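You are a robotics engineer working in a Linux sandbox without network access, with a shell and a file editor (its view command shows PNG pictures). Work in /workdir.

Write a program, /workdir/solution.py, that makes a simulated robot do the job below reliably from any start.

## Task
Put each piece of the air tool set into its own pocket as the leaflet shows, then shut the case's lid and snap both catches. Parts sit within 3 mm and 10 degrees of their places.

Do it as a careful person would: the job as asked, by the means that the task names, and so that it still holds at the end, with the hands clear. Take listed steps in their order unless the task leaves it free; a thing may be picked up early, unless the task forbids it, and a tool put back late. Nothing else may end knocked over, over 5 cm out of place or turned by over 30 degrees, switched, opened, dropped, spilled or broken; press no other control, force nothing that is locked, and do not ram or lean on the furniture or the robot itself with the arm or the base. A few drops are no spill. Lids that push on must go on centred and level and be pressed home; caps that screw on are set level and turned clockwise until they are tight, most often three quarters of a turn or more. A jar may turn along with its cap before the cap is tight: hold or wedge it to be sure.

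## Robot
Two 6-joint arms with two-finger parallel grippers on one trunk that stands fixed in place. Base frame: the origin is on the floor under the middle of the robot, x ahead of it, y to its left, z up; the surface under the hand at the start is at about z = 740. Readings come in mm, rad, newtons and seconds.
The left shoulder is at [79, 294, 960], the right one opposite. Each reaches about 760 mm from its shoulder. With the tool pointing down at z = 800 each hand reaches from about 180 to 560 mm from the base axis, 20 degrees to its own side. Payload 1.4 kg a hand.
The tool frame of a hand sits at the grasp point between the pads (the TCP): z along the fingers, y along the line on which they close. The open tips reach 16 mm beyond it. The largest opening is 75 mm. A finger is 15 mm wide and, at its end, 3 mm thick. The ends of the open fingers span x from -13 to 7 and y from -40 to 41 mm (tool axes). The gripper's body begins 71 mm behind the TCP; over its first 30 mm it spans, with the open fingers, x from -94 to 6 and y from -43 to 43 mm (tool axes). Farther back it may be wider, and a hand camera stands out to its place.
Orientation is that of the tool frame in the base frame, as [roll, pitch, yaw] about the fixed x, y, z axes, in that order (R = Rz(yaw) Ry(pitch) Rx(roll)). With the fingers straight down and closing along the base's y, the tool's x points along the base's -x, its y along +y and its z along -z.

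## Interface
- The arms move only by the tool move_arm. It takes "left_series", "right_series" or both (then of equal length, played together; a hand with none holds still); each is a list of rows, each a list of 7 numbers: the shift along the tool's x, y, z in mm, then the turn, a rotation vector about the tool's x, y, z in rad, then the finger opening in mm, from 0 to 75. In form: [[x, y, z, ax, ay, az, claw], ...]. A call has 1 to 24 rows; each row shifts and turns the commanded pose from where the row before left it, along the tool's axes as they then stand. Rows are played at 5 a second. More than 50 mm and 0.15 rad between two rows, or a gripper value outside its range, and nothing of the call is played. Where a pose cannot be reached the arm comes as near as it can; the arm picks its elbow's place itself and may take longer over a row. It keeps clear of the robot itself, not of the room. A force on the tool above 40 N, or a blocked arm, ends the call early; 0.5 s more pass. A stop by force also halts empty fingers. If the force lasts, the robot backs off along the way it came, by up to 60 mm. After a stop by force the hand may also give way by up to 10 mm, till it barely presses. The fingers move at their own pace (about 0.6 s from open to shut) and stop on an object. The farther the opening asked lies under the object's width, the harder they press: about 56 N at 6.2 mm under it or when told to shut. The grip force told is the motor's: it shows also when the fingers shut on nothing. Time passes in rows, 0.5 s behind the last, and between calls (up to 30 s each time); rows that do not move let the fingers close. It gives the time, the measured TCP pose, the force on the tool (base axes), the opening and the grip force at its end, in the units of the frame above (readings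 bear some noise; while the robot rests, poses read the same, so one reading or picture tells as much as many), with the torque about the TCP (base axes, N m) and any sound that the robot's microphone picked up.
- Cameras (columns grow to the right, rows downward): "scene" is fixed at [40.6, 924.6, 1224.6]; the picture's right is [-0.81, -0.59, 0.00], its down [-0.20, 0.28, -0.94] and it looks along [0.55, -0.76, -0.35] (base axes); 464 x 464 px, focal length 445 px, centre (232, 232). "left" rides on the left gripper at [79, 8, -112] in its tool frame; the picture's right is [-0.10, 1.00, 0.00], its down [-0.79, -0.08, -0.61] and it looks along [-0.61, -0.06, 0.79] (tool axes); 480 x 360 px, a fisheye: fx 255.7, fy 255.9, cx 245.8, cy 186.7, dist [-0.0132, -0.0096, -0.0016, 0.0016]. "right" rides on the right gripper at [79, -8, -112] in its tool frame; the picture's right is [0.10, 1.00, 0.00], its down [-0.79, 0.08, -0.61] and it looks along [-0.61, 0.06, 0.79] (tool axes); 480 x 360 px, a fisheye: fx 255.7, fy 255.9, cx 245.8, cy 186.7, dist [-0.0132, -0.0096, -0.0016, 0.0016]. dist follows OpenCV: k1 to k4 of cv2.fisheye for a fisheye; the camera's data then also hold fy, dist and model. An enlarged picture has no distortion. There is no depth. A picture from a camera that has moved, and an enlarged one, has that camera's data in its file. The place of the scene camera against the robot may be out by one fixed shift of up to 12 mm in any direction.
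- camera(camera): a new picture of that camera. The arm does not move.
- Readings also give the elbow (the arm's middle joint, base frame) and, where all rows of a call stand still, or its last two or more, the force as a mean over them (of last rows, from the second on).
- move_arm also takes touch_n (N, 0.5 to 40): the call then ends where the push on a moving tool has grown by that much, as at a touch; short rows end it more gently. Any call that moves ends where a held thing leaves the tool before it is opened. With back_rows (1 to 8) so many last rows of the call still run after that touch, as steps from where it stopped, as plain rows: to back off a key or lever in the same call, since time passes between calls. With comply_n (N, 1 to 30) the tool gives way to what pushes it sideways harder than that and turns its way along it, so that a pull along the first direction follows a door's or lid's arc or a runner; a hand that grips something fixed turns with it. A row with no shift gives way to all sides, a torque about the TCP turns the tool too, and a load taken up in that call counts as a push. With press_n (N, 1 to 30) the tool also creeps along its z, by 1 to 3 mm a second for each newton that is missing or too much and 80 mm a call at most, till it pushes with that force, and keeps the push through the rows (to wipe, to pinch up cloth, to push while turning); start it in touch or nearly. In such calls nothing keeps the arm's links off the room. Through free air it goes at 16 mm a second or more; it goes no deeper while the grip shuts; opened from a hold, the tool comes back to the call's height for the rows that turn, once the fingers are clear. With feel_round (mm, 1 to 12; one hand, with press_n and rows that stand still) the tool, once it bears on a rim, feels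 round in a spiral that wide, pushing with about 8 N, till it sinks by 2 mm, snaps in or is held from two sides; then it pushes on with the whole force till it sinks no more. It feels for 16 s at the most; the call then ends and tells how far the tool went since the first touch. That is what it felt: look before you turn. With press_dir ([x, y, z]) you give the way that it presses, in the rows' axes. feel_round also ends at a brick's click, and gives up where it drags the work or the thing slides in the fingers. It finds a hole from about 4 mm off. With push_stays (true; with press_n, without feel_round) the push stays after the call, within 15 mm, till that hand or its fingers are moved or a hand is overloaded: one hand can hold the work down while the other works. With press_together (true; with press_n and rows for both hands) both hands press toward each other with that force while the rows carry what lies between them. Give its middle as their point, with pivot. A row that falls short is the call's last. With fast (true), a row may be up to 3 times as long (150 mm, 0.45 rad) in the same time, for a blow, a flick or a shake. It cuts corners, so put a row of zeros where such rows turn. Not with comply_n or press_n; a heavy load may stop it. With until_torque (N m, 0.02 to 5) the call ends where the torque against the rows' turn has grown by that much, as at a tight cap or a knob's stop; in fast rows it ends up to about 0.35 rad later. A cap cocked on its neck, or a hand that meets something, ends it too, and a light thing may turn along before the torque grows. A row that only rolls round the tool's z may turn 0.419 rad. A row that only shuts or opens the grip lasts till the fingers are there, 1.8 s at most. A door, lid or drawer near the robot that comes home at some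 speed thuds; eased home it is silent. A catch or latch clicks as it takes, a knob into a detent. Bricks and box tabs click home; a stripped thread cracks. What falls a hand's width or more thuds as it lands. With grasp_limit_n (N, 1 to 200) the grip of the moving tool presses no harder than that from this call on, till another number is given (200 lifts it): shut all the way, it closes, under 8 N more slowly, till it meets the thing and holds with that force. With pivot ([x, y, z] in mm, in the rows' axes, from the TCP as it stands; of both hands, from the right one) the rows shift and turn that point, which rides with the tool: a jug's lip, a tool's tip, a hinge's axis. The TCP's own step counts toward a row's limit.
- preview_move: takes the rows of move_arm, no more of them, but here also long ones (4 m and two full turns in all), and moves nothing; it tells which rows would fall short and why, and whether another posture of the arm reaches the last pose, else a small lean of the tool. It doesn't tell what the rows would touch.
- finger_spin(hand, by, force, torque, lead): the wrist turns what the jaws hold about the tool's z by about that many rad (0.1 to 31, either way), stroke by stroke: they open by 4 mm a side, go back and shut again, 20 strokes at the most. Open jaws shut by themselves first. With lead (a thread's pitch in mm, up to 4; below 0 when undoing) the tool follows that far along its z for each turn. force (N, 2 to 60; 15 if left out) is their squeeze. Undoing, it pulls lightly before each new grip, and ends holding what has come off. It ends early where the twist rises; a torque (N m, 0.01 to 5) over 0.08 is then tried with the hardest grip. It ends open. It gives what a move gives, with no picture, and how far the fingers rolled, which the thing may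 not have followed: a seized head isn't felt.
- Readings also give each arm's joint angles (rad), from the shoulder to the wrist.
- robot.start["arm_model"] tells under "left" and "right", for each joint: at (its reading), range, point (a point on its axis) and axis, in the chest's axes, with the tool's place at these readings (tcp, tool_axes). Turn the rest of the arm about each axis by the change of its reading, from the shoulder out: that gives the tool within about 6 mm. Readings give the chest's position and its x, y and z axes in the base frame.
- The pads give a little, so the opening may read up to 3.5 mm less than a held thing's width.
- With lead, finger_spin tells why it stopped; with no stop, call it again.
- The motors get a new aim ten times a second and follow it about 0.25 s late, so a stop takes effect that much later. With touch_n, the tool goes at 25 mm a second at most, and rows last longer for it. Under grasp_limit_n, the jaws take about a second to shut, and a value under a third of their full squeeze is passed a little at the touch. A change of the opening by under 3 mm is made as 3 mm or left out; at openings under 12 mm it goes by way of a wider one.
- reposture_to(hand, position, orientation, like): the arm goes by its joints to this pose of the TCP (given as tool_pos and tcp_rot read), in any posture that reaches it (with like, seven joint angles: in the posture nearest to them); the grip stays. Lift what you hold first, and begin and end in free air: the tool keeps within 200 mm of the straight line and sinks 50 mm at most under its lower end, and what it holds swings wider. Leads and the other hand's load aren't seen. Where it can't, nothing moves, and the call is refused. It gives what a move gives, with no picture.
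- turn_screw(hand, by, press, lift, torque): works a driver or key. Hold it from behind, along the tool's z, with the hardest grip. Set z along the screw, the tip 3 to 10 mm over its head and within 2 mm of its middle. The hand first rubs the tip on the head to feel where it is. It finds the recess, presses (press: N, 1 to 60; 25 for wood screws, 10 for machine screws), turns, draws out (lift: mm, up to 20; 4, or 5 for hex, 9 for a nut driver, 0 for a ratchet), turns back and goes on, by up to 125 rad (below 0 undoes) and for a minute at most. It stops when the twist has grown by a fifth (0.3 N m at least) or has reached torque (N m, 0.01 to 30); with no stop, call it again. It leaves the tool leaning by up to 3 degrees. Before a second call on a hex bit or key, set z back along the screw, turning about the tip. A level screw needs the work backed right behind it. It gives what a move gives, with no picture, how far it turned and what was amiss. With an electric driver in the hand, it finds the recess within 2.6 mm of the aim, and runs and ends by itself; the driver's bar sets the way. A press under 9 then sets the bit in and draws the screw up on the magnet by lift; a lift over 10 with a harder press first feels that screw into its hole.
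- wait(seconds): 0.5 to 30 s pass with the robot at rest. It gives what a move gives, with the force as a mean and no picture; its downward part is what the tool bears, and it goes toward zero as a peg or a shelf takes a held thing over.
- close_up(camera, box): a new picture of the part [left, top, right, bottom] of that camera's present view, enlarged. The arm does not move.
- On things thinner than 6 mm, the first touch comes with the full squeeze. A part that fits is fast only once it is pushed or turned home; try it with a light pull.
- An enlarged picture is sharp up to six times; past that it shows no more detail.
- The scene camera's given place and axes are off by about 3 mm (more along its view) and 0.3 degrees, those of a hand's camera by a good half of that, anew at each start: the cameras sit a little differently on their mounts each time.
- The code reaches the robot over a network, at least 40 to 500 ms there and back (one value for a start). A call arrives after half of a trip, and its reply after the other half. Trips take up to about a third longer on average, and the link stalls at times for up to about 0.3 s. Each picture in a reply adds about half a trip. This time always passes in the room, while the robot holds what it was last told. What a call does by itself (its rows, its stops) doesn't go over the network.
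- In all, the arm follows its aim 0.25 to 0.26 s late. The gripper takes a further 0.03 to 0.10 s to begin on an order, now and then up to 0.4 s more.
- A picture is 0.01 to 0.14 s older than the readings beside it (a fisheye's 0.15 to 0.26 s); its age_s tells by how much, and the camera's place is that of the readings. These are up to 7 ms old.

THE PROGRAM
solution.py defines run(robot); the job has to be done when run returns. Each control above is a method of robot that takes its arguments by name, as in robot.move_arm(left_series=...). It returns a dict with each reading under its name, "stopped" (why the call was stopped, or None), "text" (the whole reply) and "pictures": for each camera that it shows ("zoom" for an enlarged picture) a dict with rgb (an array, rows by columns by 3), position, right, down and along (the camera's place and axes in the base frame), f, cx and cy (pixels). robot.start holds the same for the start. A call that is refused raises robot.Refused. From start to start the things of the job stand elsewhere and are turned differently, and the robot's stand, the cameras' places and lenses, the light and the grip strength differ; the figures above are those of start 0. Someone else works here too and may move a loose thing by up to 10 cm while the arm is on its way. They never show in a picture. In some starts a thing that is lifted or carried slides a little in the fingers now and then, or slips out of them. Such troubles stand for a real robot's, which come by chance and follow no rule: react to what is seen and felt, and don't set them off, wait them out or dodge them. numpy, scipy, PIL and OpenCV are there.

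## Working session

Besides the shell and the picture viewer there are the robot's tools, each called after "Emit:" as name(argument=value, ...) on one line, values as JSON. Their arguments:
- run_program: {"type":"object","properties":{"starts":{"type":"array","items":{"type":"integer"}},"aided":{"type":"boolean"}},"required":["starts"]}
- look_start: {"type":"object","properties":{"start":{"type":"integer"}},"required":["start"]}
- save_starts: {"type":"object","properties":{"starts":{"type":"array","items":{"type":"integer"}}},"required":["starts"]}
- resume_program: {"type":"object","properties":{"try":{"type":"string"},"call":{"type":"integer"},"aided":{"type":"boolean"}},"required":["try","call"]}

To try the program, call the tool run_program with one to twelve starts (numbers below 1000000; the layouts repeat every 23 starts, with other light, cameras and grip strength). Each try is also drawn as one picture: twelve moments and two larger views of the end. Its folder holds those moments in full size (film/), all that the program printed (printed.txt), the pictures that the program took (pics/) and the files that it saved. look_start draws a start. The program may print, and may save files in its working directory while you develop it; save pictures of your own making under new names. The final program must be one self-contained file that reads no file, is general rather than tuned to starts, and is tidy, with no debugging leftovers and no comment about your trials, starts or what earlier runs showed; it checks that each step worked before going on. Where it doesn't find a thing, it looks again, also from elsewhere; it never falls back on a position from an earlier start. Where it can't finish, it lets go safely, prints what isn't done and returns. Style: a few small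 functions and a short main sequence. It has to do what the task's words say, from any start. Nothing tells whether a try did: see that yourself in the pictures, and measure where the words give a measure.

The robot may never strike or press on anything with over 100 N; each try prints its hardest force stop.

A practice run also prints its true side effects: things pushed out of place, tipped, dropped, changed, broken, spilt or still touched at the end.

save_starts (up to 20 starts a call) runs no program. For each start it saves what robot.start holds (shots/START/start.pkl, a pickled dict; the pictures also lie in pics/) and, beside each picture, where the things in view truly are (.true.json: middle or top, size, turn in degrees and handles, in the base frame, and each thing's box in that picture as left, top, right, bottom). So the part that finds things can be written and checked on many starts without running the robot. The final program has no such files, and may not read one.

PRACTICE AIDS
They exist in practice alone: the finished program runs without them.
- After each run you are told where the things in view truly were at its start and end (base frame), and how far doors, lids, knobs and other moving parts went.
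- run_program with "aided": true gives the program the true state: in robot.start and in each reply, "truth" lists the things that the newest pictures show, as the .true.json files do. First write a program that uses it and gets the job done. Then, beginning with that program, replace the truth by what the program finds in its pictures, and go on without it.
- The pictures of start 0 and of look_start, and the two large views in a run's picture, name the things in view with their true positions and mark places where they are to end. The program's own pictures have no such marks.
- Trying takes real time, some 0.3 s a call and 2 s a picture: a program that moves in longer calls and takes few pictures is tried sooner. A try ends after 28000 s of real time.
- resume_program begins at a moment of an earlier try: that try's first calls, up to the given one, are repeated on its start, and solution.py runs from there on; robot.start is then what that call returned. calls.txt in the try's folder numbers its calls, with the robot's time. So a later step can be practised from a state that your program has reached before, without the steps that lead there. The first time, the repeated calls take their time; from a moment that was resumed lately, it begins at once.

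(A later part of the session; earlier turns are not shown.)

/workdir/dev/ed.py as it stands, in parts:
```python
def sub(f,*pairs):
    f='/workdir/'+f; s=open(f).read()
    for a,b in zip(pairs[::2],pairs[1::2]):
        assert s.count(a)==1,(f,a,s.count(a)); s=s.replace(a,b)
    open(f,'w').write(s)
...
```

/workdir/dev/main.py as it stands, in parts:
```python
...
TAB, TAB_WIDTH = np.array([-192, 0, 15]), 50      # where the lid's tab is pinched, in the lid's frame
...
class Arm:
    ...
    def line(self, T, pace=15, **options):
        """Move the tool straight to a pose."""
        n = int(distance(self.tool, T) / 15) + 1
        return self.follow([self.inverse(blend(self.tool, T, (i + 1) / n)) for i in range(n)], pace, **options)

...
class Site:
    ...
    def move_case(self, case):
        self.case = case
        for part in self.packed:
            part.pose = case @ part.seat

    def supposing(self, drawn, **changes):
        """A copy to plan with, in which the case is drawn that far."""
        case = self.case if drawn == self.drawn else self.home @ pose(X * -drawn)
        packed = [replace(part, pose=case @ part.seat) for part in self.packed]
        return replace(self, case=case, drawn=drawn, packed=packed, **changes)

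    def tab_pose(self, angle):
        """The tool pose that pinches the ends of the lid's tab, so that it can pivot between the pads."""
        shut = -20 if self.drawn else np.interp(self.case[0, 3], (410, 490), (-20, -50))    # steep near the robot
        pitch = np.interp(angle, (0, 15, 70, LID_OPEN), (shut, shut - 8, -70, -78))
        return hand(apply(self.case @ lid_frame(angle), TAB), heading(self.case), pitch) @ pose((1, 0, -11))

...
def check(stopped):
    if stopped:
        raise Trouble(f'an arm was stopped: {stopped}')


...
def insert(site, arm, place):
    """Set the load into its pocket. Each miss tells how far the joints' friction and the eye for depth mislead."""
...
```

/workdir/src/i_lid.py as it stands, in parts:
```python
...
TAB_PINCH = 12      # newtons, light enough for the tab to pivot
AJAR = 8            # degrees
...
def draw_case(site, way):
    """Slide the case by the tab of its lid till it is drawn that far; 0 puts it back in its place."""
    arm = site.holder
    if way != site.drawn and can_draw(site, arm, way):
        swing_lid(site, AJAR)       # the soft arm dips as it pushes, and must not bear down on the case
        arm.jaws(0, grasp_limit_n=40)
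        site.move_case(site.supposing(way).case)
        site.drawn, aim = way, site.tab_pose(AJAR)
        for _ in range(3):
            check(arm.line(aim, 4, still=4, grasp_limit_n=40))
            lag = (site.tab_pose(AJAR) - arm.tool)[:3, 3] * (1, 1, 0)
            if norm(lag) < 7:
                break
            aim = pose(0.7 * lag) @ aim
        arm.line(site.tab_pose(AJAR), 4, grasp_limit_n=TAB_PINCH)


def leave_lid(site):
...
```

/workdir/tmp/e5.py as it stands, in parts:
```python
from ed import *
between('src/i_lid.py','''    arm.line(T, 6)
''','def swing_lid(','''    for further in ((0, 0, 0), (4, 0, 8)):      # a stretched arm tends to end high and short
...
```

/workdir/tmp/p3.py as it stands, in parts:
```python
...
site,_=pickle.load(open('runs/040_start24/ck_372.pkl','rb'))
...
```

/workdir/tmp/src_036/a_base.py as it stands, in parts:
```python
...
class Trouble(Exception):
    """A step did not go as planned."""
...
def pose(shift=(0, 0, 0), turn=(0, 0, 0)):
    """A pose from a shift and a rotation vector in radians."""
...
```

```bash
cd /workdir && cat src/e_plan.py
```

```text
# ---------------------------------------------------------------- the workplace, and ways through it

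CHANCE = np.random.default_rng(0)
BODY = [((-200, -400, 0), (166, 400, 850)), ((-200, -400, 0), (30, 400, 1100)),
        ((-200, 225, 0), (125, 375, 1020)), ((-200, -375, 0), (125, -225, 1020))]


@dataclass
class Site:
    """What is known of the workplace."""
    arms: list
    case: np.ndarray = None
    home: np.ndarray = None     # where the case stood at first
    drawn: float = 0        # how far it has been drawn from there toward the robot
    lid: float = LID_OPEN
    holder: Arm = None      # the arm that holds the lid
    loose: list = field(default_factory=list)
    packed: list = field(default_factory=list)
    handled: list = field(default_factory=list)     # their last poses tell where to look for a missing one
    standing: list = field(default_factory=list)    # spots where the table is known to bear
    stalls: int = 0         # how often a part was gone for since the last one was packed

    def whim(self):
        """A random cost, which grows while the work makes no headway so that other ways get tried."""
        return np.clip(self.stalls - 2, 0, 4) * CHANCE.uniform(-1, 1)

    def other(self, arm):
        return self.arms[arm is self.arms[0]]

    def free_arms(self):
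        return [arm for arm in self.arms if arm is not self.holder]

    def nearest_arm(self, point):
        return min(self.free_arms(), key=lambda arm: norm(arm.base - point))

    def counts(self):
        """How many of each kind are still to lie about."""
        taken = [part.kind for part in self.packed + [arm.load for arm in self.arms] if part]
        return {kind: len(kind.seats) - taken.count(kind) for kind in KINDS}

    def missing(self, kind):
        return self.counts()[kind] - sum(part.kind is kind for part in self.loose)

    def free_seats(self, kind):
        taken = [part.seat for part in self.packed if part.kind is kind]
        return [seat for seat in kind.seats if all(distance(seat, other) > 9 for other in taken)]

    def floor(self, point):
        """The height of the table or the foam below a point."""
        x, y, _ = apply(inv(self.case), point)
        return self.case[2, 3] if -90 < x < 100 and abs(y) < 146 else TABLE

    def move_case(self, case):
        self.case = case
        for part in self.packed:
            part.pose = case @ part.seat

    def supposing(self, drawn, **changes):
        """A copy to plan with, in which the case is drawn that far."""
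        case = self.case if drawn == self.drawn else self.home @ pose(X * -drawn)
        packed = [replace(part, pose=case @ part.seat) for part in self.packed]
        return replace(self, case=case, drawn=drawn, packed=packed, **changes)

    def tab_pose(self, angle):
        """The tool pose that pinches the ends of the lid's tab, so that it can pivot between the pads."""
        shut = -20 if self.drawn else np.interp(self.case[0, 3], (410, 490), (-20, -50))    # steep near the robot
        pitch = np.interp(angle, (0, 15, 70, LID_OPEN), (shut, shut - 8, -70, -78))
        return hand(apply(self.case @ lid_frame(angle), TAB), heading(self.case), pitch) @ pose((1, 0, -11))

    def boxes(self, arm, skip=()):
        """What an arm has to keep off, as (inverse pose, middle, half size). skip holds parts, 'table', 'idle arm'."""
        near = arm.inverse(hand((320, 100 * arm.sign, 790), 0, -35))
        body = arm.forward(near) @ inv(arm.forward(arm.motors_for(near)))    # the robot guards it by its readings
        lid, other = self.case @ lid_frame(self.lid), self.other(arm)
        boxes = [*((body, *box) for box in BODY), (self.case, (-87, -142, -FOAM_HEIGHT), (96, 142, 0)),
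                 (lid, LID.low, LID.high), (lid, (-199, -26, 11), (-177, 26, 19))]
        boxes += [(self.case @ catch, *box) for catch in CATCHES
                  for box in (((-33, -16, 0), (0, 16, 24)), ((-6, -21, -9), (6, 21, 6)))]
        if 'table' not in skip:
            boxes += [(pose(), (-999, -999, 0), (1999, 999, TABLE))]
        if 'idle arm' not in skip or other is self.holder:
            q = other.inverse(self.tab_pose(self.lid)) if other is self.holder else other.q
            elbow, wrist, tool = other.frames(q)
            boxes += [(elbow, (-60, -50, -50), (290, 50, 105)), (wrist, (-50, -45, -115), (100, 45, 45)),
                      (tool, (-100, -55, -200), (105, 55, -60)), (tool, (-60, -50, -60), (8, 50, 16))]
        for part in self.loose + self.packed:
            if part not in skip:
                boxes += [(part.pose, *box) for box in part.kind.boxes]
        frames, lows, highs = map(np.array, zip(*boxes))
        return inv(frames), (lows + highs) / 2, (highs - lows) / 2


def gap_to(boxes, points, radii=0):
    """The least distance from balls to boxes; below zero where they overlap."""
    frames, middles, halves = boxes
    centre = (points.min(0) + points.max(0)) / 2
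    rough = np.max(abs(frames[:, :3, :3] @ centre + frames[:, :3, 3] - middles) - halves, 1)
    least, reach = 99.0, np.max(norm(points - centre, axis=1) + radii)
    for i in np.argsort(rough):
        if rough[i] - reach < least:
            out = abs(apply(frames[i], points) - middles[i]) - halves[i]
            least = min(least, np.min(norm(np.maximum(out, 0), axis=1) + np.minimum(out.max(1), 0) - radii))
    return least


def clearance(arm, q, boxes, gap, load=None):
    """Room round the arm and its load (points in the tool frame), with more asked for the bulky links."""
    elbow, wrist, tool = arm.frames(q)
    forearm = apply(elbow, [(x, 0, 60) for x in range(40, 250, 40)])
    upper_arm, all_but_body = np.linspace(arm.base, elbow[:3, 3], 6), [column[len(BODY):] for column in boxes]
    room = min(gap_to(boxes, apply(tool, np.vstack(both_fingers(FINGER_SKIN, gap)))), gap_to(boxes, forearm, 48),
               gap_to(all_but_body, upper_arm, np.array([55] * 5 + [68])),
               gap_to(boxes, apply(tool, PALM_SKIN), 3), gap_to(boxes, apply(wrist, WRIST_SKIN), 6))
    return room if load is None else min(room, gap_to(boxes, apply(tool, load)))


def stride(a, b):
    return norm((a - b) * LEVER)


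def sidestep(arm, q, toward, chance):
    """Random joint angles near a posture, mostly above it and nearer to the shoulder and to another posture."""
    T, size = arm.forward(q), chance.uniform(15, 110)
    shift = size * (0.8 * Z + 0.3 * unit(arm.base - T[:3, 3]) + chance.normal(0, 0.45, 3))
    q = arm.inverse(pose(shift) @ T @ pose(turn=chance.normal(0, size / 1500, 3)))
    return np.clip(q + (toward - q) * chance.uniform() ** 4 / 2, JOINT_RANGE[:, 0] + 0.1, JOINT_RANGE[:, 1] - 0.1)


def route(site, arm, goal, margin):
    """A free way to joint angles, or None. The room kept grows from what each end has up to the margin."""
    boxes, chance = site.boxes(arm), np.random.default_rng(0)
    load = apply(arm.grip, arm.load.kind.skin) if arm.load else None
    room = lambda q: clearance(arm, q, boxes, max(arm.gap, arm.opening), load)
    ends = [(q, room(q) - 1) for q in (arm.q, goal)]
    safe = lambda q: room(q) >= min(margin, *(spare + margin / 250 * stride(q, end) for end, spare in ends))
    free = lambda a, b: all(map(safe, chance.permutation(np.linspace(a, b, int(stride(a, b) / margin) + 3))))
    trees, way = ([[arm.q]], [[goal]]), [arm.q, goal]
    for count in range(0 if free(*way) else 500):
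        tree, other = trees[count % 2], trees[1 - count % 2]
        branch = tree[int(len(tree) * chance.uniform() ** 0.7)]
        q = sidestep(arm, branch[-1], other[0][0], chance)
        if free(branch[-1], q):
            tree.append(branch + [q])
            nearest = sorted(other, key=lambda twig: stride(twig[-1], q) + chance.uniform(0, 200))[0]
            if free(q, nearest[-1]):
                way = (tree[-1] + nearest[::-1])[::-1 if count % 2 else 1]
                break
        way = None
    for skip in (3, 2, 1, 1) if way else ():
        for i in range(len(way) - skip - 2, -1, -1):
            if i + skip + 1 < len(way) and free(way[i], way[i + skip + 1]):
                del way[i + 1:i + skip + 1]
    return way and way[1:]


def check(stopped):
    if stopped:
        raise Trouble(f'an arm was stopped: {stopped}')


def park_pose(arm):
    return hand((190, 500 * arm.sign, 1000), 50 * arm.sign, -12)


def park(site, arm):
    if arm is not site.holder and distance(arm.tool, park_pose(arm)) > 60:
        travel(site, arm, park_pose(arm), park_other=False)


def travel(site, arm, T, park_other=True):
    """Take the tool to a pose through free air, with the other arm out of the way."""
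    if park_other:
        park(site, site.other(arm))
    for margin, pace in ((25, 35), (10, 15)):
        path = route(site, arm, arm.inverse(T), margin)
        if path:
            check(arm.follow(path, pace, still=1))
            arm.command = arm.command + 0.25 * (arm.q - path[-1])       # the command is never read, only inferred
            return
    raise Trouble(f'no free way for the {arm.side} arm')


def viewpoint(arm, point, yaw, pitch, range_):
    """A tool pose from which the camera sees a point at that range, clear of the fingers."""
    T = hand((0, 0, 0), yaw, pitch)
    return pose(point - apply(T, arm.mount[:3, 3] + range_ * unit(np.array([-0.3, 0, 1])))) @ T


def can_stand(site, arm, T, margin):
    q = arm.inverse(T)
    return arm.room(q) > 0.06 and clearance(arm, q, site.boxes(arm, ['idle arm']), 75) > margin


def face(site, arm, point, turn, pitch, range_):
    """Go to look at a point, as nearly as can be from that turn round it. Gives whether there is such a place."""
    turns = *np.linspace(turn, 0, 4), 25, -25, 50, -50
    for margin, turn, lean, more in itertools.product((30, 12), turns, (0, 8, 16, 30), (0, 60, 120)):
        T = viewpoint(arm, point, azimuth(arm, point) + turn * arm.sign, pitch - lean, range_ + more)
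        if can_stand(site, arm, T, margin):
            travel(site, arm, T)
            return True
    return False


def azimuth(arm, point):
    return np.degrees(np.arctan2(point[1] - arm.base[1], point[0] - arm.base[0]))


# ---------------------------------------------------------------- finding the case and calibrating on it

def search_case(site):
    """Look for the case from where the hands are, then from other places."""
    for spot in (None, (450, 0), (450, 200), (450, -200)):
        for arm in site.arms:
            if spot:
                arm.follow([arm.inverse(hand((300, spot[1] / 2 + 220 * arm.sign, 1040), -25 * arm.sign, -15))])
            view = arm.look()
            rough = spot_case(view, pose((480, 0, TABLE + FOAM_HEIGHT)), (220, 280), range(-24, 25, 4),
                              (0.88, 0.94, 1, 1.06, 1.12))
            case, met = fit_case(view, rough, (12, 8, 5, 3, 2, 1.5, 1))
            if met > 0.7:
                return levelled(case)
    raise Trouble('the case was not found')


def relocate_case(site, arm):
    """Look at the case from above and note where it now stands and whether its lid is open."""
    for turn, pitch, range_ in ((0, -10, 360), (30, -20, 420), (-20, 0, 320)):
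        middle = site.case[:3, 3]
        for radius, reach in ((165, 15), (300, 130)) if face(site, arm, middle, turn, pitch, range_) else ():
            view = arm.look(middle, radius)
            rough = spot_case(view, site.case, (reach, reach), range(-reach // 12 * 3, reach // 4 + 3, 3), [1])
            view.screens += [(part.kind.shape, rough @ part.seat) for part in site.packed]
            case, met = fit_case(view, rough, (6, 4, 2, 1, 0.7))
            lid = LID_OPEN if met > 0.35 and foam_brightness(view, case) > 1.05 else 0
            if met > (0.65 if lid else 0.35):
                site.lid = lid
                return site.move_case(levelled(case))
    raise Trouble('the case was not found again')


def levelled(case):
    return pose((*case[:2, 3], TABLE + FOAM_HEIGHT)) @ turned(Z, heading(case))


def solve_errors(site, sightings):
    """Fit both arms' errors and the case's place to sightings: (arm, its bent angles, its camera in the case).

    Gives the sightings that agree with the fit.
    """
    spread = np.tile(np.r_[np.radians([2] * 6), 1.2, 1.2, 3, np.radians([0.25] * 3)], 2)
    first = site.case

    def misses(x):
        site.arms[0].errors, site.arms[1].errors = (x[:24] * spread).reshape(2, 12)
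        site.case = first @ pose((x[24], x[25], 0), Z * x[26] / 100)
        steps = [twist(inv(arm.forward(bent + arm.errors[:6])) @ site.case @ camera @ inv(arm.mount))
                 for arm, bent, camera in sightings]
        return np.r_[np.ravel(np.array(steps) * (2, 2, 2, 450, 450, 450)), x[:24], x[24:] / 30]

    start = np.r_[np.ravel([arm.errors for arm in site.arms]) / spread, 0, 0, 0]
    left = misses(least_squares(misses, start, loss='soft_l1', f_scale=2, max_nfev=15).x)
    return [sighting for sighting, miss in zip(sightings, left[:-27].reshape(-1, 6)) if norm(miss) < 15]


def calibrate(site):
    """Find the case, and learn from views of it in many postures where the hands and cameras truly are."""
    site.case, sightings = search_case(site), []
    for arm in site.arms:
        seen = len(sightings)
        for turn, pitch, range_, aside in ((0, -10, 360, 0), (50, -15, 300, 40), (75, 5, 260, -40), (15, -40, 330, -70),
                                           (0, 10, 230, 80), (-45, 0, 250, -50), (-70, -15, 300, 60),
                                           (-20, -35, 250, 0), (25, -15, 210, -60), (0, -25, 440, 0)):
            middle = apply(site.case, (-20, aside * arm.sign, 0))
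            stands = (viewpoint(arm, middle, azimuth(arm, middle) + turn * arm.sign * share, pitch - lean, range_)
                      for share in (1, 0.7, 0.4) for lean in (0, 15, 30))
            T = next((T for T in stands if can_stand(site, arm, T, 45)), None)
            if T is None:
                continue
            travel(site, arm, T)
            view = arm.look(site.case[:3, 3], 165)
            rough = spot_case(view, site.case, (50, 50), (-6, -3, 0, 3, 6), (0.94, 1, 1.06))
            case, met = fit_case(view, rough, (8, 5, 3, 2, 1, 0.7))
            if met > 0.7:
                sightings.append((arm, arm.bent, inv(case) @ view.camera))
                solve_errors(site, sightings)
        if len(sightings) - seen < 4:
            raise Trouble(f'the {arm.side} hand could not be calibrated')
    solve_errors(site, solve_errors(site, sightings))
    site.home = site.case
```

```bash
cd /workdir && cat src/h_handle.py && cat dev/hook.py && cat build.py && cat dev/t_full.py dev/t_slip.py
```

```text
# ---------------------------------------------------------------- picking up and putting down

def regrip_fits(view, arm):
    """Fits of the load to a picture, from ever wilder guesses of how it may have shifted and turned in the jaws."""
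    kind, across = arm.load.kind, heading(inv(arm.grip) @ turned(Z, 90))
    turns = [(0, 0, 0)] + [axis * angle for axis in (Y, Z) for angle in (-0.2, 0.2, -0.4, 0.4)]
    for shift, turn in itertools.product((0 * X, -5 * X, 5 * X, 5 * Z), turns):
        guess = arm.tool @ pose(PINCH + shift, turn) @ pose(-PINCH) @ arm.grip
        yield fit(view, kind.shape, guess, (0.7, 3, 3, 2, 0.3, 4 if kind.period else 0.1), SPANS, across)


def see_load(arm, border=12, fresh=False):
    """Measure how the part lies in the jaws. Gives the view. A grip that is not fresh is kept unless it shows wrong."""
    part, shape, held, met = arm.load, arm.load.kind.shape, arm.tool @ arm.grip, 0
    view = arm.look(apply(held, shape.middle), part.kind.radius + border)
    bare = View(view.picture, view.camera, view.screens[:1])
    if not fresh:
        met = fit(bare, shape, held, [0.12] * 6, (1, 0.5))[1]
        slid = fit(bare, shape, held, (0.12, 0.12, 3, 2, 0.3, 0.3), SPANS, heading(inv(arm.grip) @ turned(Z, 90)))
        held, met = slid if slid[1] > met + 0.12 else (held, met)
    if met < 0.6:
        met = max(met + 0.2, 0.5)
        for found in regrip_fits(bare, arm):
            held, met = max((held, met), found, key=lambda entry: entry[1])
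            if found[1] > 0.75:
                break
    part.pose, arm.grip = held, inv(arm.tool) @ held
    view.screens[1] = (shape, held)
    return view


def pick(site, part, grasp):
    """From above a part, take it and lift it clear."""
    arm, lift = grasp.arm, grasp.lift(part.pose)
    arm.opening = grasp.opening
    arm.line(raised(part.pose @ grasp.hold, lift - 8), 10, still=1)
    seen, met = track(look_at_part(site, arm, part, 20), part)
    T = (seen if met > 0.55 else part.pose) @ grasp.hold
    aim = raised(T, arm.sinks)
    if arm.lower(aim, touch_n=18) and distance(arm.tool, aim) > 3:
        arm.line(raised(T, lift))
        raise Trouble(f'the fingers met something on their way to the {part.kind.name}')
    arm.jaws(0, grasp_limit_n=40)
    if not -4 < arm.gap - grasp.width < 8:
        arm.jaws(grasp.opening)
        arm.line(raised(T, lift))
        raise Trouble(f'the jaws missed the {part.kind.name}')
    site.loose.remove(part)
    arm.load, arm.grasp = part, replace(grasp, width=arm.gap)
    arm.grip = pose((inv(arm.tool) @ aim)[:3, 3] * (1, 0, 1)) @ inv(grasp.hold)
    arm.line(raised(T, 18), 6, still=1)
    see_load(arm, fresh=True)
    arm.sinks += np.clip(0.4 * (part.pose @ grasp.hold - arm.tool)[2, 3], -1, 1)


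def fetch(site, part, grasp):
    """Look at a part from close by and pick it up. Gives False where it lies so that the grasp no longer suits."""
    arm = grasp.arm
    site.handled.append(part)
    site.stalls += 1
    bearable = strain(arm, part.pose @ grasp.hold) + 1 + site.stalls
    for _ in range(2):
        arm.opening = min(grasp.opening + 15, 75)
        travel(site, arm, grasp.above(part.pose))
        if not (look_again(site, arm, part) and strain(arm, part.pose @ grasp.hold) < bearable
                and can_take(site, part, grasp, 5)):
            return False
        if distance(arm.tool, grasp.above(part.pose)) < 20:
            break
    pick(site, part, grasp)
    return True


def release(arm):
    """Open the jaws and draw the hand up. Gives the part."""
    part, arm.load, opening = arm.load, None, min(arm.grasp.width + 9, arm.grasp.opening)
    arm.jaws(opening)
    for _ in range(5):
        if arm.gap < opening - 2:       # wedged in a pocket, the fingers would lift the case
            arm.jaws(0)
            arm.nudge(3 * Z)
            arm.jaws(opening)
    arm.line(raised(arm.tool, arm.grasp.lift(arm.tool @ arm.grip) + 5), 8, still=1)
    return part


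def set_down(site, arm, place):
    """Stand the load on the table."""
    travel(site, arm, raised(place @ inv(arm.grip), 20))
    see_load(arm)
    arm.line(raised(place @ inv(arm.grip), -2), 2.5, still=1)
    site.loose.append(laid_down(release(arm).kind, place, 45))


def sight_case(site, view):
    """The case's pose as the arm that took the picture has to aim at it."""
    view.screens += [(part.kind.shape, part.pose) for part in site.packed]
    case, met = fit_case(view, site.case, (5, 3, 2, 1, 0.7, 0.5))
    if met < 0.52 or distance(case, site.case) > 12:
        raise Trouble('the case is not where it was')
    return case


def press_in(site, arm, place):
    """Look how far the load has sunk, and press on while it gives. Gives the eye, the case and the load's height."""
    shape, last = arm.load.kind.shape, 0
    while True:
        view = arm.look(apply(site.case @ place, shape.middle), arm.load.kind.radius + 50)
        case = sight_case(site, view)
        height = (inv(case) @ arm.tool @ arm.grip)[2, 3]
        if not place[2, 3] + 1.5 < height < last - 1.3:
            return view.eye, case, height
        arm.line(raised(arm.tool, max(place[2, 3] - height - 2, -10)), 2, still=1)
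        last = height


def insert(site, arm, place):
    """Set the load into its pocket. Each miss tells how far the joints' friction and the eye for depth mislead."""
    kind, place, bias = arm.load.kind, inv(site.case) @ place, np.zeros(6)
    depth = -place[2, 3]
    enough = max(0.7 * depth, 3 + kind.radius / 70)     # a long part can sink some way with one end on the rim
    travel(site, arm, raised(site.case @ place @ inv(arm.grip), depth + 15))
    for attempt in range(14):
        goal = place @ pose((*circle(attempt // 5 * 0.8, sides=5)[2 * attempt % 5], 0))     # later ones feel round
        aim = sight_case(site, see_load(arm, 50)) @ goal @ pose(bias[:3], bias[3:]) @ inv(arm.grip)
        arm.follow([arm.inverse(raised(aim, depth + up)) for up in (9, -min(depth + 3, 7))], 2, still=1)
        eye, case, height = press_in(site, arm, place)
        if height < -enough:
            break
        if height < -2.1:       # the fingers may bear on the foam: sinking as far once more will do
            enough = max(0.7 * depth - 0.6, 2)
        else:                   # it bears on the rim, so its true height is nil
            foot = arm.tool @ arm.grip
            arm.grip = inv(arm.tool) @ pose(0.7 * np.clip(height, -1.3, 1.5) * unit(foot[:3, 3] - eye)) @ foot
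        bias -= 0.35 * np.clip(twist(inv(case @ goal) @ arm.tool @ arm.grip), -2.5, 2.5) * (1, 1, 0, 0, 0, 1)
        arm.line(raised(arm.tool, 16 - min(height, 0)), 6, still=1)
    else:
        raise Trouble(f'the {kind.name} does not go into its pocket')
    for step in range(8):       # the fingers have to open above the foam
        short = 1.5 - lowest_tip(inv(case) @ arm.tool, arm.gap)
        if short > 1.3:
            arm.nudge(Z * min(short, 2)) if step else arm.line(raised(arm.tool, short), 1.5, still=1)
    part = release(arm)
    part.seat = raised(place, depth - kind.depth)
    part.pose = site.case @ part.seat
    site.packed.append(part)
"""dev-only logging round main"""
import sys,pickle,time,traceback; sys.path.insert(0,'/workdir/dev')
import numpy as np, main
from numpy.linalg import inv,norm
np.set_printoptions(precision=1,suppress=True,linewidth=200)
LOG=[]; F=None; STATE={}
def say(*a,show=False):
    global F
    if F is None: F=open('notes.txt','w')
    s=' '.join(f'{v:.2f}' if isinstance(v,(float,np.floating)) else str(v) for v in a)
    F.write(f"[{STATE.get('n',0)}] {s}\n"); F.flush()
    if show: print(s)
class Spy:
    def __init__(s,robot): s._r=robot; s.start=robot.start; s.Refused=robot.Refused; STATE.update(n=0,pic=0,last=robot.start); LOG.append(dict(kind='start',start=robot.start))
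    def __getattr__(s,name):
        f=getattr(s._r,name)
        def g(**kw):
            if STATE['n']>STATE.get('maxn',1100) or time.process_time()>1100: raise KeyboardInterrupt('BUDGET')
            r=f(**kw); STATE['n']+=1
            if r.get('pictures'): STATE['pic']+=1
            if name=='reposture_to': say('REPOSTURE',kw['position'],r[kw['hand']+'_tool_pos'],r['stopped'])
            if name=='move_arm':
                STATE['last']=r
                LOG.append(dict(kind='move',n=STATE['n'],kw=kw,r={k:v for k,v in r.items() if k!='pictures'}))
                extra=[l for l in r['text'].split('\n') if not l.startswith(('time','left_','right_','chest','left joints','right joints'))]
                if extra or r['stopped']: say('   reply:',r['stopped'],extra)
            if r.get('truth'): STATE['truth']=r['truth']
            return r
        return g
_look=main.Arm.look
def look(self,*a,**k):
    v=_look(self,*a,**k); v.pic=STATE['pic']
    LOG.append(dict(kind='look',n=STATE['n'],pic=v.pic,side=self.side,camera=v.camera,tool=self.tool,gap=self.gap,motors=self.motors,command=self.command,play=self.play,errors=self.errors,
        picture={k:x for k,x in v.picture.items() if k!='rgb'},truth=STATE.get('truth'),tag=STATE.get('tag') or sys._getframe(1).f_code.co_name,load=(self.load.kind.name,self.grip) if self.load else None))
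    return v
main.Arm.look=look
def scene(robot,box=None):
    r=robot.camera(camera='scene') if box is None else robot.close_up(camera='scene',box=box)
    return r['pictures']['scene' if box is None else 'zoom']
def scene_at(robot,point,radius):
    if 'scene' not in STATE: STATE['scene']=robot.start.get('pictures',{}).get('scene') or scene(robot)
    p=STATE['scene']; v=main.View(p,main.camera_pose(p)); c=v.project(np.array(point,float)); h=max(20,p['f']*radius/np.linalg.norm(point-v.eye))
    c=np.clip(c,h,464-h); return scene(robot,[int(x) for x in np.r_[c-h,c+h]])
def wrap(fn):
    def run(robot):
        t=time.time()
        try: fn(Spy(robot))
        except BaseException: s=traceback.format_exc(); say(s); print(s.strip().split("\n")[-1][:200])
        finally:
            pickle.dump(LOG,open('log.pkl','wb')); say('real',time.time()-t,'cpu',time.process_time(),'calls',STATE['n'],'pics',STATE['pic'],show=True)
    return run

import copy,os,glob
def checkpoint(site,name):
    robots=[a.robot for a in site.arms]
    for a in site.arms: a.robot=None
    pickle.dump((site,STATE['n']),open(f'ck_{name}.pkl','wb'))
    for a,r in zip(site.arms,robots): a.robot=r
    say('checkpoint',name,STATE['n'])
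def restore(robot,run,name):
    site,n=pickle.load(open(sorted(glob.glob(f'/workdir/runs/{run}*/ck_{name}.pkl'),key=len)[0],'rb')); STATE['n']=n
    site.handled=getattr(site,'handled',[]); STATE['maxn']=n+500
    for a in site.arms: a.robot=robot; a.sinks=getattr(a,'sinks',1.0)
    if site.home is None: site.home=site.case
    for p in site.loose+site.packed+site.handled+[a.load for a in site.arms if a.load]: p.kind=next(k for k in main.KINDS if k.name==p.kind.name)
    for a in site.arms:
        if a.load: a.grasp.kind=next(k for k in main.KINDS if k.name==a.grasp.kind.name)
    return site

def trace(name,fmt,before=None):
    if not hasattr(main,name): return
    f=getattr(main,name)
    def g(*a,**k):
        if before: before(*a,**k)
        r=f(*a,**k)
        if fmt: fmt(r,*a,**k)
        return r
    setattr(main,name,g)
deg=np.degrees
def tw(T): t=main.twist(T); return np.r_[t[:3],deg(t[3:])]
def truth(name,near=None):
    ts=[t for t in STATE.get('truth') or [] if name in t['name']]
    return min(ts,key=lambda t:0 if near is None else norm(np.array(t['centre'])-near)) if ts else None
def true_in_case(part):
    c=truth('air tool case') or STATE.get('truecase'); STATE['truecase']=c; t=truth(part.kind.name,part.middle)
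    if not(c and t): return ''
    return f"TRUE {np.array(t['centre'])-c['centre']-[0,0,12]} yaw {t['yaw']+90:.0f} tilt {t['tilt']} case {c['centre'][:2]} {c['yaw']}"
_fit=main.fit
def fit(view,shape,guess,*a,**k):
    T,m=_fit(view,shape,guess,*a,**k); name=next((x.name for x in main.KINDS if x.shape is shape),'case' if shape is None else 'other')
    LOG.append(dict(kind='fit',n=STATE['n'],pic=STATE['pic'],name=name,T=T,guess=guess,met=m,caller=sys._getframe(1).f_code.co_name)); STATE['met']=float(m); STATE['fits']=STATE.get('fits',[])+[m]; return T,m
main.fit=fit
def _b(arm,*a,**k):
    STATE['fits']=[]
    if k.get('fresh'): STATE['nom']=arm.grip
trace('see_load',lambda r,arm,*a,**k: say('  load pic',STATE['pic'],'met',float(max(STATE['fits'])),'n',len(STATE['fits']),'gap',arm.gap,'grip',tw(arm.grip@STATE.get('hold',np.eye(4)))),_b)
def _sp(r,site,view):
    arm=next((a for a in site.arms if a.load),None)
    if not arm or 'place' not in STATE: return
    place=STATE['place']; P=inv(r)@arm.tool@arm.grip; m=tw(inv(place)@P)
    say('    case met',STATE['met'],'miss',m,'z',P[2,3],'znom',(inv(r)@arm.tool@STATE['nom'])[2,3],'mid',main.apply(P,arm.load.kind.shape.middle),true_in_case(arm.load)[:48])
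trace('sight_case',_sp)
def _ins(site,arm,place): STATE['place']=inv(site.case)@place; T=place@inv(arm.grip); say(' INSERT yaw',round(main.heading(T@main.turned(main.Z,180))),'pitch',round(main.tilt(T))-180,'q',arm.inverse(T).round(2).tolist(),'z',STATE['place'][2,3])
trace('insert',None,_ins)
trace('set_down',None,lambda site,grasp,place: say(' SET DOWN',place[:2,3],main.heading(place),'tilt',round(main.tilt(place))))
def _pick(site,part,grasp):
    STATE['hold']=grasp.hold; T=part.pose@grasp.hold
    say('PICK',part.kind.name,grasp.arm.side,part.middle,'z0',part.pose[2,3]-740,'yaw',round(main.heading(T@main.turned(main.Z,180))),'pitch',round(np.degrees(np.arctan2(T[2,0],-T[2,2]))),'tilt',round(main.tilt(part.pose)),'w',grasp.width,'t',STATE['last'].get('time'))
trace('pick',None,_pick)
trace('look_again',lambda r,site,arm,part: say('  again pic',STATE['pic'],part.kind.name,r and (part.middle-STATE['was'][0],round(main.heading(part.pose)-STATE['was'][1]))),lambda site,arm,part: STATE.update(was=(part.middle,main.heading(part.pose))))

def _seat(r,site,arm,part):
    f=LOG[-1]; say('  SEATED' if part in site.packed else '  NOT SEATED','pic',STATE['pic'],part.kind.name,'met',float(f['met']),tw(inv(f['guess'])@f['T'])[[0,1,5]],'mid',main.apply(part.seat,part.kind.shape.middle),true_in_case(part)[:48])
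trace('confirm',_seat)
trace('survey',lambda r,site,*a,**k: say('SURVEY pic',STATE['pic'],a,k,'missing',[(x.name,n-sum(p.kind is x for p in site.loose)) for x,n in site.counts().items() if n>sum(p.kind is x for p in site.loose)]))
trace('relocate_case',lambda r,site,arm: say('RELOCATE pic',STATE['pic'],arm.side,'met',STATE['met'],site.case[:2,3],main.heading(site.case)))
trace('swing_lid',None,lambda site,a,*_: say('SWING',site.holder.side,site.lid,a,'gap',site.holder.gap))
trace('draw_case',lambda r,site,way: say('DRAWN',site.drawn,'of',way,site.case[:2,3],'true',(truth('air tool case') or {}).get('centre')))
trace('snap',lambda r,*a: say('SNAPPED'))
trace('judge',lambda r,site,views,kind,spot: say('JUDGE pic',STATE['pic'],kind.name,spot,r,STATE.pop('F',''),'loose',[(p.middle,round(main.tilt(p.pose))) for p in site.loose if p.kind is kind and not p.stands],'TRUE',(truth(kind.name,spot) or {}).get('centre'),(truth(kind.name,spot) or {}).get('tilt')))
trace('fallen_poses',lambda r,*a: STATE.update(F=[(round(float(m),2),round(main.tilt(T))) for m,T in r[:3]]))
trace('suspects',lambda r,site,view,kind,centre,reach: say('SUSPECTS pic',STATE['pic'],kind.name,centre,STATE.pop('F',''),r))
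def _ck(name):
    def f(site,*a,**k):
        STATE['site']=site; checkpoint(site,str(STATE['n']))
    return f
trace('advance',None,_ck('a')); trace('recover',None,_ck('r')); trace('shut_lid',None,_ck('s')); trace('review',None,_ck('v'))
main.print=lambda *a: say('>>',*a,show=True)
"""build.py final | build.py dev NAME (runs dev/NAME.py:run with logging)"""
import sys,glob
src=''.join(open(f).read() for f in sorted(glob.glob('/workdir/src/*.py'))).rstrip()+'\n'
open('/workdir/dev/main.py','w').write(src)
if len(sys.argv)>1 and sys.argv[1]=='final': open('/workdir/solution.py','w').write(src)
elif len(sys.argv)>2:
    open('/workdir/solution.py','w').write(f"import sys\nsys.path.insert(0,'/workdir/dev')\nfrom {sys.argv[2]} import run\n")
print(src.count('\n'),'lines')
from hook import *
run=wrap(main.run)
"""whole job, with the jaws opened in mid-path now and then"""
from hook import *
from main import *
import main
_travel=main.travel; S={'n':0}
def travel(site,arm,T,park_other=True):
    if 'rng' not in S and site.home is not None: S['rng']=np.random.default_rng(int(abs(site.case[:2,3]).sum()*100))
    if arm.load and S['n']<5 and arm.load.kind.name not in S and not site.holder and S['rng'].uniform()<(0.25 if 'conn' in arm.load.kind.name else 0.55):
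        S['n']+=1; S[arm.load.kind.name]=1; rng=S['rng']
        park(site,site.other(arm)); path=[arm.q]+route(site,arm,arm.inverse(T),25)
        fine=np.vstack([np.linspace(a,b,max(2,int(stride(a,b)/12)),endpoint=False) for a,b in zip(path,path[1:])]+path[-1:])
        k=int(len(fine)*rng.uniform(.2,1)); arm.follow(list(fine[1:k+1])); part,arm.load=arm.load,None
        arm.opening=min(arm.gap+14,75); arm.follow(list(fine[k:k+6])); part.pose=arm.tool@arm.grip
        say('FORCED DROP',part.kind.name,part.middle)
        raise Trouble(f'the {part.kind.name} was let go')
    return _travel(site,arm,T,park_other)
main.travel=travel
run=wrap(main.run)
```

```bash
cd /workdir && cat > tmp/e1.py <<'EOF'
import sys; sys.path.insert(0,'dev')
from ed import *
sub('src/i_lid.py','''        site.move_case(site.supposing(way).case)
        site.drawn, aim = way, site.tab_pose(AJAR)
        for _ in range(3):
            check(arm.line(aim, 4, still=4, grasp_limit_n=40))
            lag = (site.tab_pose(AJAR) - arm.tool)[:3, 3] * (1, 1, 0)
            if norm(lag) < 7:
                break
            aim = pose(0.7 * lag) @ aim
        arm.line(site.tab_pose(AJAR), 4, grasp_limit_n=TAB_PINCH)
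''','''        site.move_case(site.supposing(way).case)
        goal = aim = replace(site, drawn=way or site.drawn).tab_pose(AJAR)      # the hand stays steep both ways
        site.drawn = way
        for _ in range(4):
            check(arm.line(aim, 4, still=4, grasp_limit_n=40))
            lag = (goal - arm.tool)[:3, 3] * (1, 1, 0)
            if norm(lag) < 7:
                break
            aim = pose(0.7 * lag) @ aim
        check(arm.line(goal, 4, grasp_limit_n=TAB_PINCH) or arm.line(site.tab_pose(AJAR), 6))
''')
sub('src/i_lid.py','''    check(stopped)


def can_draw''','''    check(stopped)
    if arm.gap < TAB_WIDTH - 6:
        raise Trouble('the tab of the lid slipped out of the jaws')


def can_draw''')
EOF
./py tmp/e1.py; python3 build.py dev t_draw; cat src/a_base.py | head -120; cat tmp/p3.py
```

```text
1971 lines
"""Pack the air tool set into its case, shut the lid and snap both catches.

Lengths are in mm. A pose is a 4 x 4 matrix, in the base frame unless its use says otherwise.
"""
import contextlib
import itertools
import math
from dataclasses import dataclass, field, replace

import cv2
import numpy as np
from numpy.linalg import inv, norm
from scipy import fft
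from scipy.ndimage import map_coordinates
from scipy.optimize import least_squares
from scipy.spatial import ConvexHull
from scipy.spatial.transform import Rotation

TABLE = 740.0
X, Y, Z = np.eye(3)


class Trouble(Exception):
    """A step did not go as planned."""


# ---------------------------------------------------------------- geometry

def pose(shift=(0, 0, 0), turn=(0, 0, 0)):
    """A pose from a shift and a rotation vector in radians."""
    angle = math.hypot(*turn)
    x, y, z = (float(part) / (angle or 1) for part in turn)
    c, s, k = math.cos(angle), math.sin(angle), 1 - math.cos(angle)
    return np.array([(x * x * k + c, x * y * k - z * s, x * z * k + y * s, shift[0]),
                     (x * y * k + z * s, y * y * k + c, y * z * k - x * s, shift[1]),
                     (x * z * k - y * s, y * z * k + x * s, z * z * k + c, shift[2]), (0, 0, 0, 1)], float)


def turned(axis, degrees):
    return pose(turn=axis * math.radians(degrees))


def apply(T, points):
    return np.asarray(points, float) @ T[:3, :3].T + T[:3, 3]


def twist(T):
    """The shift and the rotation vector of a pose, as six numbers."""
    return np.r_[T[:3, 3], cv2.Rodrigues(T[:3, :3])[0].ravel()]


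def blend(A, B, share):
    """The pose that share of the straight way from A to B."""
    step = twist(inv(A) @ B) * share
    return A @ pose(step[:3], step[3:])


def distance(A, B):
    return norm(A[:3, 3] - B[:3, 3])


def merit_of(entry):
    return entry[0]


def heading(T):
    return np.degrees(np.arctan2(T[1, 0], T[0, 0]))


def tilt(T):
    return np.degrees(np.arccos(np.clip(T[2, 2], -1, 1)))


def unit(vectors):
    return vectors / (norm(vectors, axis=-1, keepdims=True) + 1e-12)


def ramp(value, low, high):
    return np.clip((value - low) / (high - low), 0, 1)


def hand(point, yaw=0, pitch=0, roll=0):
    """A tool pose. Pitch 0 points the fingers down, a negative one tips them toward the yaw; roll tips the jaws."""
    return pose(point) @ turned(Z, yaw) @ turned(X, roll) @ turned(Y, 180 + pitch)


def raised(T, height):
    return pose(Z * height) @ T

from rep import *
import main
from main import *
L=Log(sys.argv[1]); a,b=map(int,sys.argv[2:4])
site,_=pickle.load(open('runs/040_start24/ck_372.pkl','rb'))
for e in L.log:
    if e['kind']=='move' and a<=e['n']<=b:
        side='left' if 'left_series' in e['kw'] else 'right'; arm=site.arms[side=='right']; r=e['r']
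        arm.motors=arm.inverse(arm.read_pose(r)); arm.play=np.zeros(6); T=arm.tool; P=apply(T,(-1,0,11))
        t={x['name']:x for x in r.get('truth') or []}; c=t.get('air tool case'); l=t.get('clear case lid')
        print(e['n'],side[0],len(e['kw'][side+'_series']),'pinch',P.round(),'pitch',round(np.degrees(np.arctan2(T[2,0],-T[2,2]))),'yaw',round(heading(T@turned(Z,180))),'F',np.round(r[side+'_force']),'gap',r[side+'_finger_gap'],c and (c['centre'][:2],c['yaw']),l and l.get('angle',l['centre']))
```

Emit:
resume_program(try="041_start24", call=450, aided=true)

```text
start 24: the program ran to its end; ended at 1013 s after 21 calls; force stops 0; side effects: none; picture: runs/044_start24/film.png
truly, at the start (base frame, mm): blow gun middle [652.0, 335.0, 751.0], turned 128.0 degrees; dial gauge middle [663.0, -10.0, 752.0], turned -78.0 degrees; thread tape roll middle [521.0, -217.0, 749.0], turned -163.0 degrees; tire chuck middle [369.0, 268.0, 749.0], turned -107.0 degrees; quick coupler middle [625.0, -122.0, 762.0], turned 101.0 degrees; hex reducer middle [561.0, -404.0, 755.0], turned -12.0 degrees; quick coupler middle [622.0, -395.0, 762.0], turned -26.0 degrees; hex reducer middle [346.0, -238.0, 755.0], turned 37.0 degrees; steel nipple middle [605.0, -195.0, 760.0], turned -5.0 degrees; steel nipple middle [354.0, 47.0, 760.0], turned 75.0 degrees; steel nipple middle [373.0, -100.0, 760.0], turned -105.0 degrees; tee connector middle [652.0, 494.0, 748.0], turned -143.0 degrees; elbow connector middle [446.0, 402.0, 748.0], turned -1.0 degrees; straight connector middle [492.0, 334.0, 748.0], turned -88.0 degrees; left case catch middle [396.0, 135.0, 757.0], turned to 60.0 degrees (shut 0.0, open 60.0); air tool case middle [502.0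, 50.0, 752.0], turned -90.0 degrees
truly, at the end (base frame, mm): blow gun middle [476.0, 100.0, 766.0], turned -90.0 degrees; dial gauge middle [479.0, -2.0, 766.0], turned -91.0 degrees; thread tape roll middle [489.0, -66.0, 767.0], turned -134.0 degrees; tire chuck middle [383.0, 110.0, 768.0], turned -90.0 degrees; quick coupler middle [625.0, -122.0, 762.0], turned 101.0 degrees; hex reducer middle [561.0, -404.0, 755.0], turned -12.0 degrees; quick coupler middle [622.0, -395.0, 762.0], turned -26.0 degrees; hex reducer middle [346.0, -238.0, 755.0], turned 37.0 degrees; steel nipple middle [381.0, 5.0, 774.0], turned 29.0 degrees; steel nipple middle [419.0, 5.0, 774.0], turned 28.0 degrees; steel nipple middle [401.0, 36.0, 774.0], turned -30.0 degrees; tee connector middle [464.0, 77.0, 767.0], turned -91.0 degrees; elbow connector middle [420.0, 75.0, 767.0], turned -91.0 degrees; straight connector middle [416.0, 136.0, 767.0], turned -90.0 degrees; clear case lid middle [443.0, 37.0, 792.0], turned to -0.0 degrees (shut 0.0, open 108.0); left case catch middle [337.0, 124.0, 757.0], turned to 60.0 degrees (shut 0.0, open 60.0)
truly, parts that move: left case catch turns from 0 (shut) to 60 (open) degrees: 60 at the start, 60 to 60 on the way, 60 at the end; clear case lid turns from 0 (shut) to 108 (open) degrees: 108 at the start, -0 to 108 on the way, -0 at the end; right case catch turns from 0 (shut) to 60 (open) degrees: 60 at the start, 60 to 60 on the way, 60 at the end
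main.Trouble: an arm was stopped: stopped in row 9 (right hand): the held thing left the tool; the commanded pose is now the measured one
real 59.79 cpu 2.56 calls 393 pics 1
```

```bash
cd /workdir && ./py tmp/p3.py 044_start24 0 500; ./n 044_start24 | head -40
```

```text
373 r 14 pinch [431.  24. 975.] pitch -19 yaw 40 F [ 2.  1. -0.] gap 74.8 ([491.0, 44.0], -92.0) [639.0, 39.0, 843.0]
375 r 15 pinch [630.  77. 959.] pitch -79 yaw -1 F [-1. -1.  1.] gap 74.8 ([491.0, 44.0], -92.0) [639.0, 39.0, 843.0]
376 r 10 pinch [666.  70. 951.] pitch -78 yaw 1 F [-10.  -7.  -0.] gap 74.8 ([491.0, 44.0], -92.0) [639.0, 39.0, 843.0]
377 r 3 pinch [666.  71. 943.] pitch -78 yaw 2 F [-6. -5.  0.] gap 74.8 ([491.0, 44.0], -92.0) [639.0, 39.0, 843.0]
378 r 3 pinch [667.  70. 943.] pitch -78 yaw 2 F [-4. -2.  0.] gap 49.8 ([491.0, 44.0], -92.0) [640.0, 40.0, 844.0]
379 r 24 pinch [425.  69. 868.] pitch -61 yaw 2 F [-1. -1.  2.] gap 49.8 ([491.0, 44.0], -92.0) [513.0, 44.0, 830.0]
380 r 7 pinch [403.  69. 810.] pitch -54 yaw 2 F [-2. -2.  2.] gap 49.8 ([491.0, 44.0], -92.0) [496.0, 44.0, 804.0]
381 r 3 pinch [403.  69. 809.] pitch -54 yaw 2 F [-2. -3.  2.] gap 49.7 ([491.0, 44.0], -92.0) [496.0, 44.0, 804.0]
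382 r 24 pinch [383.  70. 819.] pitch -43 yaw -2 F [ 4. -0. -3.] gap 49.5 ([470.0, 43.0], -93.0) [477.0, 42.0, 808.0]
383 r 24 pinch [356.  69. 818.] pitch -31 yaw -2 F [ 2. -4. -2.] gap 49.7 ([444.0, 42.0], -95.0) [451.0, 41.0, 808.0]
384 r 20 pinch [331.  68. 814.] pitch -31 yaw -3 F [ 8.  3. -2.] gap 49.7 ([420.0, 41.0], -95.0) [426.0, 41.0, 806.0]
385 r 16 pinch [325.  67. 814.] pitch -30 yaw -2 F [ 6.  1. -3.] gap 49.7 ([414.0, 41.0], -95.0) [420.0, 40.0, 806.0]
386 r 12 pinch [329.  68. 811.] pitch -26 yaw 0 F [-2. -3. -1.] gap 49.8 ([414.0, 41.0], -95.0) [419.0, 41.0, 804.0]
387 r 4 pinch [329.  68. 810.] pitch -25 yaw 0 F [2. 4. 0.] gap 49.9 ([414.0, 41.0], -95.0) [419.0, 41.0, 804.0]
388 r 15 pinch [326.  68. 793.] pitch -23 yaw 0 F [-3. -3.  0.] gap 49.9 ([414.0, 41.0], -95.0) [416.0, 41.0, 796.0]
389 r 6 pinch [327.  69. 806.] pitch -25 yaw 0 F [ 3.  4. -2.] gap 49.8 ([414.0, 41.0], -95.0) [418.0, 41.0, 802.0]
390 r 3 pinch [327.  69. 806.] pitch -25 yaw -1 F [ 2.  3. -3.] gap 49.3 ([414.0, 41.0], -95.0) [418.0, 41.0, 802.0]
391 r 24 pinch [359.  60. 805.] pitch -16 yaw 4 F [-12.  -3.   2.] gap 49.1 ([441.0, 38.0], -91.0) [445.0, 38.0, 801.0]
392 r 1 pinch [359.  60. 805.] pitch -16 yaw 4 F [-12.  -4.   3.] gap 49.1 ([441.0, 38.0], -91.0) [445.0, 38.0, 801.0]
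393 r 24 pinch [356.  62. 806.] pitch -13 yaw 5 F [-0. -1. -0.] gap 0.0 ([442.0, 38.0], -91.0) [443.0, 37.0, 792.0]
[374] RELOCATE pic 1 right met 0.92 [500.6 70.6] 1.12
[378] SWING right 108.00 8 gap 49.80
[387] DRAWN 80 of 80 [420.1 68.9] true [414.0, 41.0, 752.0]
[387] SWING right 8 2 gap 49.90
[388] SWING right 2 8 gap 49.90
[393] reply: stopped in row 9 (right hand): the held thing left the tool; the commanded pose is now the measured one ['heard: thud', 'stopped in row 9
[393] Traceback (most recent call last):
[393] real 59.79 cpu 2.56 calls 393 pics 1
```

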